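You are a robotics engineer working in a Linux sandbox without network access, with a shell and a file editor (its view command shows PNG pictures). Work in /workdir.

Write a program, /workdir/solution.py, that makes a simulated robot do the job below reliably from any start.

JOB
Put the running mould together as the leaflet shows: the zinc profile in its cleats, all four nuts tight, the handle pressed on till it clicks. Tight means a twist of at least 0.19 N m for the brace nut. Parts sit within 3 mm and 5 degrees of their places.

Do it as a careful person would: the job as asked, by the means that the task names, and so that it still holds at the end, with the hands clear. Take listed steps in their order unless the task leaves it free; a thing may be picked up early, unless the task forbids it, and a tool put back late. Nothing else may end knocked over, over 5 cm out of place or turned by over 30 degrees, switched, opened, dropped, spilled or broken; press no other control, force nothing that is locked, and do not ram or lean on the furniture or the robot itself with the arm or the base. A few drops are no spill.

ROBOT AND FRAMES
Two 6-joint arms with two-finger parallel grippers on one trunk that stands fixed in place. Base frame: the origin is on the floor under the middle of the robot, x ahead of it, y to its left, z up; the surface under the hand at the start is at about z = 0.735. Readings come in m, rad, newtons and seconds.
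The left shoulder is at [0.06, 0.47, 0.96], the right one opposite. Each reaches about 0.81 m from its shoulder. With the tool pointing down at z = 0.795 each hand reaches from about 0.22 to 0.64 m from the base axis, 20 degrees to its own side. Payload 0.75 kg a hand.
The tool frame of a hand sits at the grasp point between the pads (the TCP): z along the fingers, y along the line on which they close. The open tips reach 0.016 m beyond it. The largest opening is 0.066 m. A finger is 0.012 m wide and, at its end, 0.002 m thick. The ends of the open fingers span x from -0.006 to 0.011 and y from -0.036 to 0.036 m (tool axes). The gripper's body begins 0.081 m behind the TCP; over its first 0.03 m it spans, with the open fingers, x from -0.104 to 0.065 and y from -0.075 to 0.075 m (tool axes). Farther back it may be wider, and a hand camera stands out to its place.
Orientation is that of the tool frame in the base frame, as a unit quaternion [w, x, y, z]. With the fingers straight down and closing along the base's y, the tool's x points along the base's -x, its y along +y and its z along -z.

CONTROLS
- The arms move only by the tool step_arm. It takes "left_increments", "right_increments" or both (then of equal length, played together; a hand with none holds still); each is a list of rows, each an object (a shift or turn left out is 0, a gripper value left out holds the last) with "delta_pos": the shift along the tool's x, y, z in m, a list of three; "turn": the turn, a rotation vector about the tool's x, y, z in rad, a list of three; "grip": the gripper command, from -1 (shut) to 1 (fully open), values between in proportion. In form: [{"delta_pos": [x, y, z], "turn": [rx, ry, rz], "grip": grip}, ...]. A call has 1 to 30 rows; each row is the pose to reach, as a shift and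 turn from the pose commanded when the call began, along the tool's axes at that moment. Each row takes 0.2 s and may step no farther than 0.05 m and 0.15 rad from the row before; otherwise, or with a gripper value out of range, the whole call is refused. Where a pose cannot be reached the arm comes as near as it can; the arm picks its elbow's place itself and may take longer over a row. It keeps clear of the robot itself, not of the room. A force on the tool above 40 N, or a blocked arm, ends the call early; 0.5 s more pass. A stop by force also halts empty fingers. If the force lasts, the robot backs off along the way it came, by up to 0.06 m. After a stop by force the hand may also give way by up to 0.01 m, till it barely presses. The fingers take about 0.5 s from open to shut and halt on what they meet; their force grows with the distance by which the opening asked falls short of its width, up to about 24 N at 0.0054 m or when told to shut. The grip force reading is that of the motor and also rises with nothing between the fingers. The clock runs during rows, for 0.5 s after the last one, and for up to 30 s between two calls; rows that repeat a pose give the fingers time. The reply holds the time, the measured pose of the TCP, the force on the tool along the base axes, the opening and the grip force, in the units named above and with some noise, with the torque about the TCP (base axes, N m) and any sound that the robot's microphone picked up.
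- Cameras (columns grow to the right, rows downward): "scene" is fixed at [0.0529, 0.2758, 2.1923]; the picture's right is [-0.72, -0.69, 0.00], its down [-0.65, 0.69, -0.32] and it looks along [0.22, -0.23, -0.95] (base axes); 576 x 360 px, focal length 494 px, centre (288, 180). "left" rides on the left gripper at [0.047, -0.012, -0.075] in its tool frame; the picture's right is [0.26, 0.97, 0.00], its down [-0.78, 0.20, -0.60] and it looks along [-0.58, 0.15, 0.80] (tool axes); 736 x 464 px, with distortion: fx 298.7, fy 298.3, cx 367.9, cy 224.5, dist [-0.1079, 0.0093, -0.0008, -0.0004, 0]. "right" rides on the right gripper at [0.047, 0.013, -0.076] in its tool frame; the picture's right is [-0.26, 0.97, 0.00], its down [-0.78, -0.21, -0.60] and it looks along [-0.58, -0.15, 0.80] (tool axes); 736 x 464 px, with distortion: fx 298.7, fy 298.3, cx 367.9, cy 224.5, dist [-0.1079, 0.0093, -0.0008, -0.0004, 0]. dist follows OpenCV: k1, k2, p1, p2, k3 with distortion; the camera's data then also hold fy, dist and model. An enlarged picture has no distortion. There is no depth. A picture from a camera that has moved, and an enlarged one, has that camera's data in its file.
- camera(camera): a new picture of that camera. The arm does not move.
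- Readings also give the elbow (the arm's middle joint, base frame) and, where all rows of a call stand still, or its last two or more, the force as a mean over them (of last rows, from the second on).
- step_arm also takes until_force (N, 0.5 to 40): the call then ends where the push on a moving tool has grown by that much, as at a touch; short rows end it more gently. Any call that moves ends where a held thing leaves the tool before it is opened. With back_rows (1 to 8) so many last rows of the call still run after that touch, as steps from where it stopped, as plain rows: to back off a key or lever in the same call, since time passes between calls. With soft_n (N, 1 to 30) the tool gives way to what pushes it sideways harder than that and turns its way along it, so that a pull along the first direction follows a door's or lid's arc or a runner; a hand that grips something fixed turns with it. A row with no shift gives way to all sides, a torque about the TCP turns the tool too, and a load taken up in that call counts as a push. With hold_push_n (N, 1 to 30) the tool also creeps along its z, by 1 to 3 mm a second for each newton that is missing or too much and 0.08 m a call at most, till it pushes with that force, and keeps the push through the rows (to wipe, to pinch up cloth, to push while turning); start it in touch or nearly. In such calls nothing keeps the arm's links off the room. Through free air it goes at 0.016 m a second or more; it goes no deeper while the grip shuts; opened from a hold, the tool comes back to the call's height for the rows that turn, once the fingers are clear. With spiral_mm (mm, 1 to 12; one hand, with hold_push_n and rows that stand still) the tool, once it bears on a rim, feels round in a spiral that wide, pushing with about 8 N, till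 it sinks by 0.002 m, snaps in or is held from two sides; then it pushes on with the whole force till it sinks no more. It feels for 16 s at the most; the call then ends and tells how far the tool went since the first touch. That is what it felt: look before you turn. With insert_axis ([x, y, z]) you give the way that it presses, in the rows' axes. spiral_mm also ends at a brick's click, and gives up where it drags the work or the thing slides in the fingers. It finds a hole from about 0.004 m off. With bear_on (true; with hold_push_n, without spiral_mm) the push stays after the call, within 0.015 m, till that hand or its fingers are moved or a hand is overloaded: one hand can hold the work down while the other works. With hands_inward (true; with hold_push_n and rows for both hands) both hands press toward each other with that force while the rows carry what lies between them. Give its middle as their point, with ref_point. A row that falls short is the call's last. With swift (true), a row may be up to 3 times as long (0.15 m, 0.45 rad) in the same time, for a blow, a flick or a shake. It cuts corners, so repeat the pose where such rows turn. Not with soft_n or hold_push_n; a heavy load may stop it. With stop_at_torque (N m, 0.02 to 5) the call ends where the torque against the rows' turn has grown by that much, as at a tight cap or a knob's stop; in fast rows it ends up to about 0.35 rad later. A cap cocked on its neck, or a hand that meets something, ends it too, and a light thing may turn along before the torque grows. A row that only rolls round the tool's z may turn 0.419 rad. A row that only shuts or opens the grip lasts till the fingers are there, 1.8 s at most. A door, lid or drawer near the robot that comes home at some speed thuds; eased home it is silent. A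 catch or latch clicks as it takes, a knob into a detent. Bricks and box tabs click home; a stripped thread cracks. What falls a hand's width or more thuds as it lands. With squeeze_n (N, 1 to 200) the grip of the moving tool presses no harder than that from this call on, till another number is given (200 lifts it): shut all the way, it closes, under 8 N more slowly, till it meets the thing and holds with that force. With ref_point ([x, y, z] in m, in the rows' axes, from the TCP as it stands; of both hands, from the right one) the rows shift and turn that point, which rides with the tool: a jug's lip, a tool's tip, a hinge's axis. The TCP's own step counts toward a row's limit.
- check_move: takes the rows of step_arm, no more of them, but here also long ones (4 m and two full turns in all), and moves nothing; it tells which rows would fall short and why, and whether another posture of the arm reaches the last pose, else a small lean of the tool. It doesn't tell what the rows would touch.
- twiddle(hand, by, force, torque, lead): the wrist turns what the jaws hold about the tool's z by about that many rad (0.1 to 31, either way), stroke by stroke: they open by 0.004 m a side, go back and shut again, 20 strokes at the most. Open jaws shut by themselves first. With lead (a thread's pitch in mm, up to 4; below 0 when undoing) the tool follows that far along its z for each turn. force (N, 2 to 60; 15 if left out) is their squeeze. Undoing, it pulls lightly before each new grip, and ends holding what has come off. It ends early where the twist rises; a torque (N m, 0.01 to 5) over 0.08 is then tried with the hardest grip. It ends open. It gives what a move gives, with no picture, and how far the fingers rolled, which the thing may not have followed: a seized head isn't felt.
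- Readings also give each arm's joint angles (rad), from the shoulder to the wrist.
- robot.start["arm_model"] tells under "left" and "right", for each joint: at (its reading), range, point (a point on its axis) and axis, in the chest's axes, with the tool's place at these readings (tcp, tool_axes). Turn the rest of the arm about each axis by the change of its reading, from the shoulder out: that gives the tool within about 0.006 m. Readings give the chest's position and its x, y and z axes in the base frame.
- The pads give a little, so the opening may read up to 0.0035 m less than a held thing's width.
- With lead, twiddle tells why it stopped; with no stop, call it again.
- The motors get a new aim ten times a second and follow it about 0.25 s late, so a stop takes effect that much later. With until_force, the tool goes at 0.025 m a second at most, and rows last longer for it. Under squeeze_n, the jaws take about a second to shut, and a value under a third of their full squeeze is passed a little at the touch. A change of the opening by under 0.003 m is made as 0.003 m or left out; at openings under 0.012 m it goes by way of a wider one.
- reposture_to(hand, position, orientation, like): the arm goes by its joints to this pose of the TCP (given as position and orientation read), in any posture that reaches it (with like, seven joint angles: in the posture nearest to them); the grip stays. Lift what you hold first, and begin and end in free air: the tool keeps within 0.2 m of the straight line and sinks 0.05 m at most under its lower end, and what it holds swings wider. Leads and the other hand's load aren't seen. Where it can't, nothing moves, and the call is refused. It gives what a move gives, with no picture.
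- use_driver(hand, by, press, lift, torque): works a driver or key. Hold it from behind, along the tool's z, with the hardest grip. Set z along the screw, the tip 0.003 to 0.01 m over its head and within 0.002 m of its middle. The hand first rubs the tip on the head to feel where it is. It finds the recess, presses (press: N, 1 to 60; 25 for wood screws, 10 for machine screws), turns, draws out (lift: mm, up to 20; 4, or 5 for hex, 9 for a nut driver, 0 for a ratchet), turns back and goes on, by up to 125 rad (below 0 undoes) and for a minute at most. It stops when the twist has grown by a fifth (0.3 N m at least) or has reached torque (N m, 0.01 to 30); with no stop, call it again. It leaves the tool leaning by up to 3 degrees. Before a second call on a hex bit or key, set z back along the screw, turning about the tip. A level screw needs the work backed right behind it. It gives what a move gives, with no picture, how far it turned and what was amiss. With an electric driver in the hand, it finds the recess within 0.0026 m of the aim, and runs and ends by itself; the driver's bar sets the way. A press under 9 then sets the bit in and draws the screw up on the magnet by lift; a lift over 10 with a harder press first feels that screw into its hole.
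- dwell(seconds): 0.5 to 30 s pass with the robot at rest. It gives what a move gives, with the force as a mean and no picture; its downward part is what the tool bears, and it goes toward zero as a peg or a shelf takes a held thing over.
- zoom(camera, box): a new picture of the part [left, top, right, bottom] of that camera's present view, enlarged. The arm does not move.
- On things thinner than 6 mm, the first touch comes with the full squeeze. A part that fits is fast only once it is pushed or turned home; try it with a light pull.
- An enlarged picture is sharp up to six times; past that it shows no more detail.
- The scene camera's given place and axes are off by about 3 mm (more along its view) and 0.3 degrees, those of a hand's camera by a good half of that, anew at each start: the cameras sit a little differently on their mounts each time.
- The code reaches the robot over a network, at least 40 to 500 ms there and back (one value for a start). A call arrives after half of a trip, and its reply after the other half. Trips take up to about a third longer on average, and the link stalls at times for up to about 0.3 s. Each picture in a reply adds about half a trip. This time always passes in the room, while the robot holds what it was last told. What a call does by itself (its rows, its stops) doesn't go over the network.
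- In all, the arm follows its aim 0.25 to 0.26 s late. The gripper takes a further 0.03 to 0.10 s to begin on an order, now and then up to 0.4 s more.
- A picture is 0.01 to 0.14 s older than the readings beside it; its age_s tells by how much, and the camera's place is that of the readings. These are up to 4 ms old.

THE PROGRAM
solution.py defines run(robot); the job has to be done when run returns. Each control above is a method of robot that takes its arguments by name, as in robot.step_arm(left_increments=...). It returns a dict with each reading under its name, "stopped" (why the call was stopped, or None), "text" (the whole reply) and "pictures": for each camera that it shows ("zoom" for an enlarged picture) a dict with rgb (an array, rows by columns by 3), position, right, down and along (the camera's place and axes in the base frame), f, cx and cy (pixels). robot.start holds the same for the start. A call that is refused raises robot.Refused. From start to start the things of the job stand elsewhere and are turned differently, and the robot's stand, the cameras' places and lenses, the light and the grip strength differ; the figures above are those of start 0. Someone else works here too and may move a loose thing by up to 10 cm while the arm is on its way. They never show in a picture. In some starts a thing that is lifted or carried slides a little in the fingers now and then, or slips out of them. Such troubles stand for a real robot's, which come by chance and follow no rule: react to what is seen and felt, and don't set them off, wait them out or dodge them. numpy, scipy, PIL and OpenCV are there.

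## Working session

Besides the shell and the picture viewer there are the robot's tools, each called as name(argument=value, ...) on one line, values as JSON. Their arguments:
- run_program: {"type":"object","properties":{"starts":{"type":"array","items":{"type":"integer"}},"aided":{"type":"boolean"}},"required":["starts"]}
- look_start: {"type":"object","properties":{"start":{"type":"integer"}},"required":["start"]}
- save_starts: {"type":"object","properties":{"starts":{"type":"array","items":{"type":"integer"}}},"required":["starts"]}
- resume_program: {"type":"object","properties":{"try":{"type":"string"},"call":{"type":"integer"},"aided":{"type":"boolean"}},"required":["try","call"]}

Start 0 reads:
time: 0.0
left_position: [0.3158, 0.1611, 1.0465]
left_orientation: [-0.004, 0.0, 1.0, 0.004]
left_wrist_force: [0.2, 0.6, -0.8]
left_moment: [-0.02, 0.0, -0.02]
left_width: 0.066
left_grasp_force: 0.0
left_joint angles: [0.88, 0.148, 0.0, 1.428, 0.0, 1.578, 0.878]
left_elbow: [0.126, 0.3899, 1.248]
right_position: [0.3617, -0.2101, 1.0248]
right_orientation: [-0.004, -0.001, 1.0, -0.004]
right_wrist_force: [0.0, 0.6, -0.3]
right_moment: [-0.04, 0.06, 0.02]
right_width: 0.066
right_grasp_force: 0.1
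right_joint angles: [0.712, 0.143, 0.0, 1.506, 0.0, 1.503, 0.709]
right_elbow: [0.1368, -0.4028, 1.2479]
chest position: [0.0, 0.0001, 0.9598]
chest axes: [[1.0, -0.0002, 0.0], [0.0002, 1.0, 0.0], [0.0, 0.0, 1.0]]
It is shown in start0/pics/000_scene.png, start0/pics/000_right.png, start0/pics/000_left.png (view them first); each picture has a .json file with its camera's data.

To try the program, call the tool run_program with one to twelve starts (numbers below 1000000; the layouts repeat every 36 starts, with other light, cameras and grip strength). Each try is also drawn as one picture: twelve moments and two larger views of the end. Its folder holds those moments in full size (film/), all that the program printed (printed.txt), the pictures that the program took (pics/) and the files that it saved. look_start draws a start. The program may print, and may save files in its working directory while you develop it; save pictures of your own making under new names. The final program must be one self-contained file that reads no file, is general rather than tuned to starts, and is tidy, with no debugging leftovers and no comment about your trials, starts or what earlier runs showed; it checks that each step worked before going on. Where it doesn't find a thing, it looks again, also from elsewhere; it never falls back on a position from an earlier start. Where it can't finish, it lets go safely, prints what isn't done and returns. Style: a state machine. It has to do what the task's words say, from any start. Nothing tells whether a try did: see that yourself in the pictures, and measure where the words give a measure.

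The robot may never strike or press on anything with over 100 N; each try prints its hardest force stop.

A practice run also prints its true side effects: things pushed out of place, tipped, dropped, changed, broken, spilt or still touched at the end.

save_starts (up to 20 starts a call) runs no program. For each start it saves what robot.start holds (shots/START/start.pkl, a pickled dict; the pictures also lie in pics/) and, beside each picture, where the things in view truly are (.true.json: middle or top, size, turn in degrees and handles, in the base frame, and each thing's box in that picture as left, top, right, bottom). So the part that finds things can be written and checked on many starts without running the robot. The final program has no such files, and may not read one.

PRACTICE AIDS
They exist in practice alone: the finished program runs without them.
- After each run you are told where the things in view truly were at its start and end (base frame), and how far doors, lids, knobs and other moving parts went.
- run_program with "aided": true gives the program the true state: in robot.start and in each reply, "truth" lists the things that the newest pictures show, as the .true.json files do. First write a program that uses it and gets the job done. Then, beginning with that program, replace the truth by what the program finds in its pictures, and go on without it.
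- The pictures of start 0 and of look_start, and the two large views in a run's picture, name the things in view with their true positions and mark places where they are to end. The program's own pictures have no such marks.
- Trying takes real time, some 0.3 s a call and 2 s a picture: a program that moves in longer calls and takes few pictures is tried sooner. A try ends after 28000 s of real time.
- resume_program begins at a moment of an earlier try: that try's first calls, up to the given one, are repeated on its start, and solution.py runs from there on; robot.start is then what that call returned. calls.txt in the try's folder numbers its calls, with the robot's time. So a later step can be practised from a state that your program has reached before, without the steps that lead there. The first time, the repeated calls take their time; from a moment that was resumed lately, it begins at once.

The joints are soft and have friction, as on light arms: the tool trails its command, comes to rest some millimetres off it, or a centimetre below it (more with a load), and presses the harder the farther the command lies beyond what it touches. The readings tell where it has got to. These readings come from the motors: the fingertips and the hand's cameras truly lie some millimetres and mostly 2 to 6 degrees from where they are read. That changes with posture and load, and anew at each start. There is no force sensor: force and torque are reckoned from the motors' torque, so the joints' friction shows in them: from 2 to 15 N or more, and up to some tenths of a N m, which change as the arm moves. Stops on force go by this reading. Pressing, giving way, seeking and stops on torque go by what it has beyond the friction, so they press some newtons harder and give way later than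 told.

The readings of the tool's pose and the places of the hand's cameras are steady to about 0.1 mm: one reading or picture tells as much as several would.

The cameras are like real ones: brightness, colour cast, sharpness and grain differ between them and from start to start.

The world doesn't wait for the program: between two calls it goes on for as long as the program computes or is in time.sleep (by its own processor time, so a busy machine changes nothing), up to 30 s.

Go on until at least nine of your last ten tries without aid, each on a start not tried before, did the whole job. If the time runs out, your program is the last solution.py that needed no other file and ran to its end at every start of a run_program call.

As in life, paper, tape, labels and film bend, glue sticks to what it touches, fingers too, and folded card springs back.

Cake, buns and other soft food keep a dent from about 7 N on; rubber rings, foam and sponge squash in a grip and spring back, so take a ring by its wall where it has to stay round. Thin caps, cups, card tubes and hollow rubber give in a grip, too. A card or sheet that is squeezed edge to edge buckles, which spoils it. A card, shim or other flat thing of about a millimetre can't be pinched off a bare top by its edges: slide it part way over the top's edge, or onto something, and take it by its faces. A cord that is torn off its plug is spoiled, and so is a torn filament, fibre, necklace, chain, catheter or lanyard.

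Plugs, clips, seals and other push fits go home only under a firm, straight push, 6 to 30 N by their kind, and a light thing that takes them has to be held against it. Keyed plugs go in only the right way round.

```bash
cd /workdir; ls -laR . | head -50; cat start0/pics/*.json; nproc; free -g; python3 -c "import numpy, scipy, cv2, PIL; print(numpy.__version__, scipy.__version__, cv2.__version__, PIL.__version__)"; pip list 2>/dev/null
```

```text
.:
total 16
drwxr-xr-x  4 agent agent 4096 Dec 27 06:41 .
drwxr-xr-x 22 root  root  4096 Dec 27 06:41 ..
drwxr-xr-x  2 agent agent 4096 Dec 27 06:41 pics
drwxr-xr-x  3 agent agent 4096 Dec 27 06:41 start0

./pics:
total 8
drwxr-xr-x 2 agent agent 4096 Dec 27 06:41 .
drwxr-xr-x 4 agent agent 4096 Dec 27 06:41 ..

./start0:
total 12
drwxr-xr-x 3 agent agent 4096 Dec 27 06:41 .
drwxr-xr-x 4 agent agent 4096 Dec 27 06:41 ..
drwxr-xr-x 2 agent agent 4096 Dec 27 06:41 pics

./start0/pics:
total 1132
drwxr-xr-x 2 agent agent   4096 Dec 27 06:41 .
drwxr-xr-x 3 agent agent   4096 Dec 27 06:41 ..
-rw-r--r-- 1 agent agent    275 Jan  1  1970 000_left.json
-rw-r--r-- 1 agent agent 419042 Jan  1  1970 000_left.png
-rw-r--r-- 1 agent agent    281 Jan  1  1970 000_right.json
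-rw-r--r-- 1 agent agent 400723 Jan  1  1970 000_right.png
-rw-r--r-- 1 agent agent    199 Jan  1  1970 000_scene.json
-rw-r--r-- 1 agent agent 312241 Jan  1  1970 000_scene.png
{"position": [0.269, 0.1479, 1.123], "right": [-0.2567, 0.9665, 0.011], "down": [0.7797, 0.2003, 0.5934], "along": [0.5712, 0.1609, -0.8049], "f": 298.7, "cx": 367.9, "cy": 224.5, "fy": 298.3, "dist": [-0.1079, 0.0093, -0.0008, -0.0004, 0], "model": "radial", "age_s": 0.122}{"position": [0.3157, -0.1977, 1.1003], "right": [0.2537, 0.9672, -0.0104], "down": [0.7813, -0.1986, 0.5917], "along": [0.5702, -0.1583, -0.8061], "f": 298.7, "cx": 367.9, "cy": 224.5, "fy": 298.3, "dist": [-0.1079, 0.0093, -0.0008, -0.0004, 0], "model": "radial", "age_s": 0.129}{"position": [0.0529, 0.2758, 2.1923], "right": [-0.7239, -0.6899, 0.0], "down": [-0.6536, 0.6859, -0.3199], "along": [0.2207, -0.2316, -0.9474], "f": 494.5, "cx": 288.0, "cy": 180.0, "age_s": 0.119}2
               total        used        free      shared  buff/cache   available
Mem:               3           0           3           0           0           3
Swap:              0           0           0
2.3.5 1.16.1 4.12.0 12.3.0
```

View /workdir/start0/pics/000_scene.png

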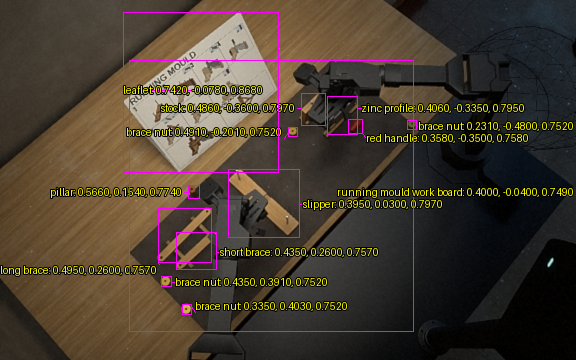

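View /workdir/start0/pics/000_right.png

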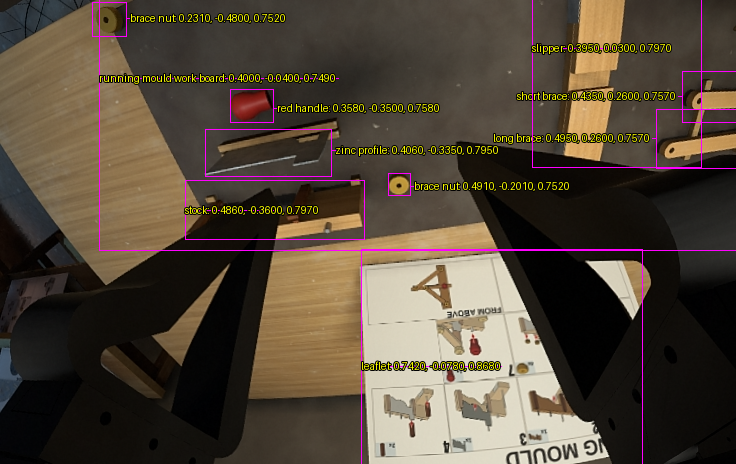

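View /workdir/start0/pics/000_left.png

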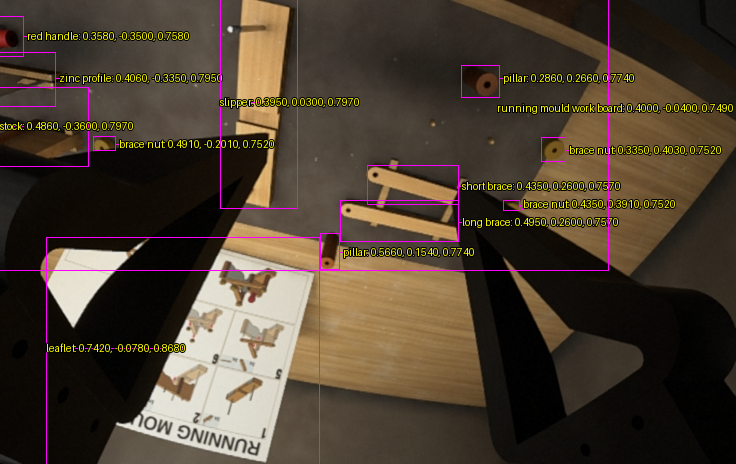

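save_starts(starts=[0,1,2,3,4,5,6,7,8,9,10,11,12,13,14,15,16,17,18,19])

```text
shots/0: start.pkl, pics/000_scene.true.json, pics/000_right.true.json, pics/000_left.true.json
shots/1: start.pkl, pics/000_scene.true.json, pics/000_right.true.json, pics/000_left.true.json
shots/2: start.pkl, pics/000_scene.true.json, pics/000_right.true.json, pics/000_left.true.json
shots/3: start.pkl, pics/000_scene.true.json, pics/000_right.true.json, pics/000_left.true.json
shots/4: start.pkl, pics/000_scene.true.json, pics/000_right.true.json, pics/000_left.true.json
shots/5: start.pkl, pics/000_scene.true.json, pics/000_right.true.json, pics/000_left.true.json
shots/6: start.pkl, pics/000_scene.true.json, pics/000_right.true.json, pics/000_left.true.json
shots/7: start.pkl, pics/000_scene.true.json, pics/000_right.true.json, pics/000_left.true.json
shots/8: start.pkl, pics/000_scene.true.json, pics/000_right.true.json, pics/000_left.true.json
shots/9: start.pkl, pics/000_scene.true.json, pics/000_right.true.json, pics/000_left.true.json
shots/10: start.pkl, pics/000_scene.true.json, pics/000_right.true.json, pics/000_left.true.json
shots/11: start.pkl, pics/000_scene.true.json, pics/000_right.true.json, pics/000_left.true.json
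shots/12: start.pkl, pics/000_scene.true.json, pics/000_right.true.json, pics/000_left.true.json
shots/13: start.pkl, pics/000_scene.true.json, pics/000_right.true.json, pics/000_left.true.json
shots/14: start.pkl, pics/000_scene.true.json, pics/000_right.true.json, pics/000_left.true.json
shots/15: start.pkl, pics/000_scene.true.json, pics/000_right.true.json, pics/000_left.true.json
shots/16: start.pkl, pics/000_scene.true.json, pics/000_right.true.json, pics/000_left.true.json
shots/17: start.pkl, pics/000_scene.true.json, pics/000_right.true.json, pics/000_left.true.json
shots/18: start.pkl, pics/000_scene.true.json, pics/000_right.true.json, pics/000_left.true.json
shots/19: start.pkl, pics/000_scene.true.json, pics/000_right.true.json, pics/000_left.true.json
```

look_start(start=1)

```text
time: 0.0
left_position: [0.3713, 0.1927, 1.0091]
left_orientation: [-0.003, 0.001, 1.0, 0.005]
left_wrist_force: [-0.6, 0.4, 0.1]
left_moment: [0.0, 0.0, 0.02]
left_width: 0.066
left_grasp_force: 0.1
left_joint angles: [0.728, 0.209, 0.0, 1.468, 0.0, 1.475, 0.724]
left_elbow: [0.1499, 0.3899, 1.241]
right_position: [0.3245, -0.1416, 0.9943]
right_orientation: [-0.003, -0.001, 1.0, -0.005]
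right_wrist_force: [0.4, -0.2, 0.6]
right_moment: [0.01, 0.07, 0.0]
right_width: 0.066
right_grasp_force: 0.1
right_joint angles: [0.892, 0.234, 0.0, 1.484, 0.0, 1.436, 0.89]
right_elbow: [0.1401, -0.371, 1.238]
chest position: [0.0, -0.0001, 0.9599]
chest axes: [[1.0, -0.0002, 0.0], [0.0002, 1.0, 0.0], [0.0, 0.0, 1.0]]
pictures: runs/002_start1/pics/000_scene.png, runs/002_start1/pics/000_right.png, runs/002_start1/pics/000_left.png
```

```bash
cd /workdir; ls shots/0 shots/0/pics; cat shots/0/pics/000_scene.true.json; python3 -c "
import pickle
s=pickle.load(open('shots/0/start.pkl','rb'))
for k,v in s.items():
    if k=='pictures':
        for c,p in v.items(): print(c,{a:(b if a!='rgb' else b.shape) for a,b in p.items()})
    else: print(k,':',v)
"
```

```text
shots/0:
pics
start.pkl

shots/0/pics:
000_left.json
000_left.png
000_left.true.json
000_right.json
000_right.png
000_right.true.json
000_scene.json
000_scene.png
000_scene.true.json
{"time_s": 0.0, "things": [{"name": "stock", "centre": [0.486, -0.36, 0.797], "size": [0.224, 0.026, 0.106], "yaw": -90.0, "tilt": 0, "foot_top_z": [0.744, 0.85], "box": [301, 93, 325, 125]}, {"name": "zinc profile", "centre": [0.406, -0.335, 0.795], "size": [0.132, 0.002, 0.102], "yaw": -90.0, "tilt": 2, "foot_top_z": [0.744, 0.846], "box": [327, 96, 357, 134]}, {"name": "pillar", "centre": [0.566, 0.154, 0.774], "size": [0.022, 0.022, 0.061], "yaw": 8.0, "tilt": 0, "foot_top_z": [0.744, 0.805], "box": [188, 185, 199, 198]}, {"name": "long brace", "centre": [0.495, 0.26, 0.757], "size": [0.21, 0.023, 0.01], "yaw": -89.0, "tilt": 0, "foot_top_z": [0.752, 0.762], "box": [158, 208, 211, 262]}, {"name": "pillar", "centre": [0.286, 0.266, 0.774], "size": [0.022, 0.022, 0.061], "yaw": -19.0, "tilt": 0, "foot_top_z": [0.744, 0.805]}, {"name":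 "short brace", "centre": [0.435, 0.26, 0.757], "size": [0.164, 0.023, 0.01], "yaw": -92.0, "tilt": 0, "foot_top_z": [0.752, 0.762], "box": [176, 232, 216, 269]}, {"name": "brace nut", "centre": [0.335, 0.403, 0.752], "size": [0.027, 0.027, 0.016], "yaw": 45.0, "tilt": 0, "foot_top_z": [0.744, 0.76], "box": [182, 304, 191, 314]}, {"name": "brace nut", "centre": [0.435, 0.391, 0.752], "size": [0.027, 0.027, 0.016], "yaw": -119.0, "tilt": 0, "foot_top_z": [0.744, 0.76], "box": [161, 276, 171, 286]}, {"name": "brace nut", "centre": [0.491, -0.201, 0.752], "size": [0.027, 0.027, 0.016], "yaw": -119.0, "tilt": 0, "foot_top_z": [0.744, 0.76], "box": [288, 127, 297, 136]}, {"name": "brace nut", "centre": [0.231, -0.48, 0.752], "size": [0.027, 0.027, 0.016], "yaw": 125.0, "tilt": 0, "foot_top_z": [0.744, 0.76], "box": [407, 120, 416, 129]}, {"name": "red handle", "centre": [0.358, -0.35, 0.758], "size": [0.031, 0.03, 0.041], "yaw": 2.0, "tilt": 81, "foot_top_z": [0.74, 0.776], "box": [348, 119, 362, 133]}, {"name": "slipper", "centre": [0.395, 0.03, 0.797], "size": [0.05, 0.25, 0.106], "yaw": -90.0, "tilt": 0, "foot_top_z": [0.744, 0.85], "box": [228, 169, 299, 237]}, {"name": "running mould work board", "centre": [0.4, -0.04, 0.749], "size": [0.9, 0.36, 0.029], "yaw": -90.0, "tilt": 0, "foot_top_z": [0.735, 0.764], "box": [129, 60, 413, 331]}, {"name": "leaflet", "centre": [0.742, -0.078, 0.868], "size": [0.42, 0.193, 0.265], "yaw": -93.0, "tilt": 0, "foot_top_z": [0.735, 1.0], "box": [123, 12, 278, 172]}]}stopped : None
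text : time: 0.0
left_position: [0.3158, 0.1611, 1.0465]
left_orientation: [-0.004, 0.0, 1.0, 0.004]
left_wrist_force: [0.2, 0.6, -0.8]
left_moment: [-0.02, 0.0, -0.02]
left_width: 0.066
left_grasp_force: 0.0
left_joint angles: [0.88, 0.148, 0.0, 1.428, 0.0, 1.578, 0.878]
left_elbow: [0.126, 0.3899, 1.248]
right_position: [0.3617, -0.2101, 1.0248]
right_orientation: [-0.004, -0.001, 1.0, -0.004]
right_wrist_force: [0.0, 0.6, -0.3]
right_moment: [-0.04, 0.06, 0.02]
right_width: 0.066
right_grasp_force: 0.1
right_joint angles: [0.712, 0.143, 0.0, 1.506, 0.0, 1.503, 0.709]
right_elbow: [0.1368, -0.4028, 1.2479]
chest position: [0.0, 0.0001, 0.9598]
chest axes: [[1.0, -0.0002, 0.0], [0.0002, 1.0, 0.0], [0.0, 0.0, 1.0]]
time : 0.0
left_position : [0.3158, 0.1611, 1.0465]
left_orientation : [-0.004, 0.0, 1.0, 0.004]
left_wrist_force : [0.2, 0.6, -0.8]
left_moment : [-0.02, 0.0, -0.02]
left_width : 0.066
left_grasp_force : 0.0
left_joint angles : [0.88, 0.148, 0.0, 1.428, 0.0, 1.578, 0.878]
left_elbow : [0.126, 0.3899, 1.248]
right_position : [0.3617, -0.2101, 1.0248]
right_orientation : [-0.004, -0.001, 1.0, -0.004]
right_wrist_force : [0.0, 0.6, -0.3]
right_moment : [-0.04, 0.06, 0.02]
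right_width : 0.066
right_grasp_force : 0.1
right_joint angles : [0.712, 0.143, 0.0, 1.506, 0.0, 1.503, 0.709]
right_elbow : [0.1368, -0.4028, 1.2479]
chest position : [0.0, 0.0001, 0.9598]
chest axes : [[1.0, -0.0002, 0.0], [0.0002, 1.0, 0.0], [0.0, 0.0, 1.0]]
scene {'position': array([0.0529, 0.2758, 2.1923]), 'right': array([-0.7239, -0.6899,  0.    ]), 'down': array([-0.6536,  0.6859, -0.3199]), 'along': array([ 0.2207, -0.2316, -0.9474]), 'f': 494.5, 'cx': 288.0, 'cy': 180.0, 'age_s': 0.119, 'rgb': (360, 576, 3)}
right {'position': array([ 0.3157, -0.1977,  1.1003]), 'right': array([ 0.2537,  0.9672, -0.0104]), 'down': array([ 0.7813, -0.1986,  0.5917]), 'along': array([ 0.5702, -0.1583, -0.8061]), 'f': 298.7, 'cx': 367.9, 'cy': 224.5, 'fy': 298.3, 'dist': array([-0.1079,  0.0093, -0.0008, -0.0004,  0.    ]), 'model': 'radial', 'age_s': 0.129, 'rgb': (464, 736, 3)}
left {'position': array([0.269 , 0.1479, 1.123 ]), 'right': array([-0.2567,  0.9665,  0.011 ]), 'down': array([0.7797, 0.2003, 0.5934]), 'along': array([ 0.5712,  0.1609, -0.8049]), 'f': 298.7, 'cx': 367.9, 'cy': 224.5, 'fy': 298.3, 'dist': array([-0.1079,  0.0093, -0.0008, -0.0004,  0.    ]), 'model': 'radial', 'age_s': 0.122, 'rgb': (464, 736, 3)}
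arm_model : {'left': {'at': [0.8793, 0.14923, 0.0, 1.42733, -0.00035, 1.57708, 0.8779], 'range': [[-3.05433, 3.05433], [-1.81514, 1.22173], [0.0, 0.0], [0.03491, 3.10669], [-3.05433, 3.05433], [-1.8326, 2.19911], [-3.05433, 3.05433]], 'point': [[0.06, 0.47, -0.048], [0.06, 0.47, 0.0], [0.06, 0.47, 0.0], [0.126, 0.3903, 0.2878], [0.2535, 0.2362, 0.2867], [0.3173, 0.1592, 0.2861], [0.3165, 0.1602, 0.1814]], 'axis': [[0.0, 0.0, -1.0], [0.7703, 0.6377, 0.0], [0.0, 0.0, 0.0], [0.7703, 0.6377, 0.0], [-0.6377, 0.7703, 0.0057], [0.7703, 0.6377, 0.0004], [0.0073, -0.0094, 0.9999]], 'slides': [False, False, False, False, False, False, False], 'tcp': [0.3159, 0.1611, 0.0864], 'tool_axes': [[-1.0, 0.0006, 0.0065], [0.0007, 1.0, 0.0094], [-0.0065, 0.0094, -0.9999]]}, 'right': {'at': [0.7114, 0.14382, 0.0, 1.50692, -0.00052, 1.50343, 0.70948], 'range': [[-3.05433, 3.05433], [-1.81514, 1.22173], [0.0, 0.0], [0.03491, 3.10669], [-3.05433, 3.05433], [-1.8326, 2.19911], [-3.05433, 3.05433]], 'point': [[0.06, -0.47, -0.0481], [0.06, -0.47, 0.0], [0.06, -0.47, 0.0], [0.1372, -0.4034, 0.2884], [0.2882, -0.2733, 0.2724], [0.3637, -0.2082, 0.2644], [0.3628, -0.2091, 0.1596]], 'axis': [[0.0, 0.0, 1.0], [-0.6529, 0.7574, 0.0], [0.0, 0.0, 0.0], [-0.6529, 0.7574, 0.0], [0.755, 0.6508, -0.08], [-0.6529, 0.7574, -0.0006], [-0.0092, -0.0087, -0.9999]], 'slides': [False, False, False, False, False, False, False], 'tcp': [0.362, -0.2099, 0.0646], 'tool_axes': [[-1.0, -0.0012, 0.0084], [-0.0013, 1.0, -0.0087], [-0.0084, -0.0087, -0.9999]]}}
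```

View /workdir/runs/002_start1/pics/000_scene.png

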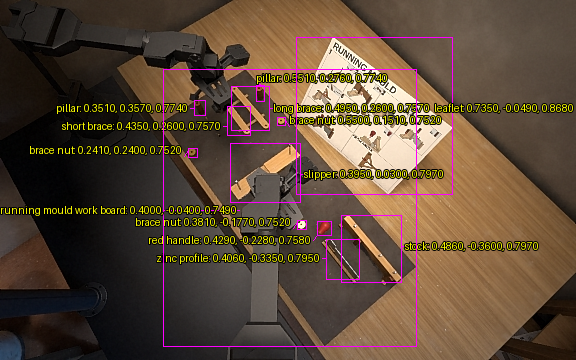

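save_starts(starts=[20,21,22,23,24,25,26,27,28,29,30,31,32,33,34,35,36,37,38,39])

```text
shots/20: start.pkl, pics/000_scene.true.json, pics/000_right.true.json, pics/000_left.true.json
shots/21: start.pkl, pics/000_scene.true.json, pics/000_right.true.json, pics/000_left.true.json
shots/22: start.pkl, pics/000_scene.true.json, pics/000_right.true.json, pics/000_left.true.json
shots/23: start.pkl, pics/000_scene.true.json, pics/000_right.true.json, pics/000_left.true.json
shots/24: start.pkl, pics/000_scene.true.json, pics/000_right.true.json, pics/000_left.true.json
shots/25: start.pkl, pics/000_scene.true.json, pics/000_right.true.json, pics/000_left.true.json
shots/26: start.pkl, pics/000_scene.true.json, pics/000_right.true.json, pics/000_left.true.json
shots/27: start.pkl, pics/000_scene.true.json, pics/000_right.true.json, pics/000_left.true.json
shots/28: start.pkl, pics/000_scene.true.json, pics/000_right.true.json, pics/000_left.true.json
shots/29: start.pkl, pics/000_scene.true.json, pics/000_right.true.json, pics/000_left.true.json
shots/30: start.pkl, pics/000_scene.true.json, pics/000_right.true.json, pics/000_left.true.json
shots/31: start.pkl, pics/000_scene.true.json, pics/000_right.true.json, pics/000_left.true.json
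shots/32: start.pkl, pics/000_scene.true.json, pics/000_right.true.json, pics/000_left.true.json
shots/33: start.pkl, pics/000_scene.true.json, pics/000_right.true.json, pics/000_left.true.json
shots/34: start.pkl, pics/000_scene.true.json, pics/000_right.true.json, pics/000_left.true.json
shots/35: start.pkl, pics/000_scene.true.json, pics/000_right.true.json, pics/000_left.true.json
shots/36: start.pkl, pics/000_scene.true.json, pics/000_right.true.json, pics/000_left.true.json
shots/37: start.pkl, pics/000_scene.true.json, pics/000_right.true.json, pics/000_left.true.json
shots/38: start.pkl, pics/000_scene.true.json, pics/000_right.true.json, pics/000_left.true.json
shots/39: start.pkl, pics/000_scene.true.json, pics/000_right.true.json, pics/000_left.true.json
```

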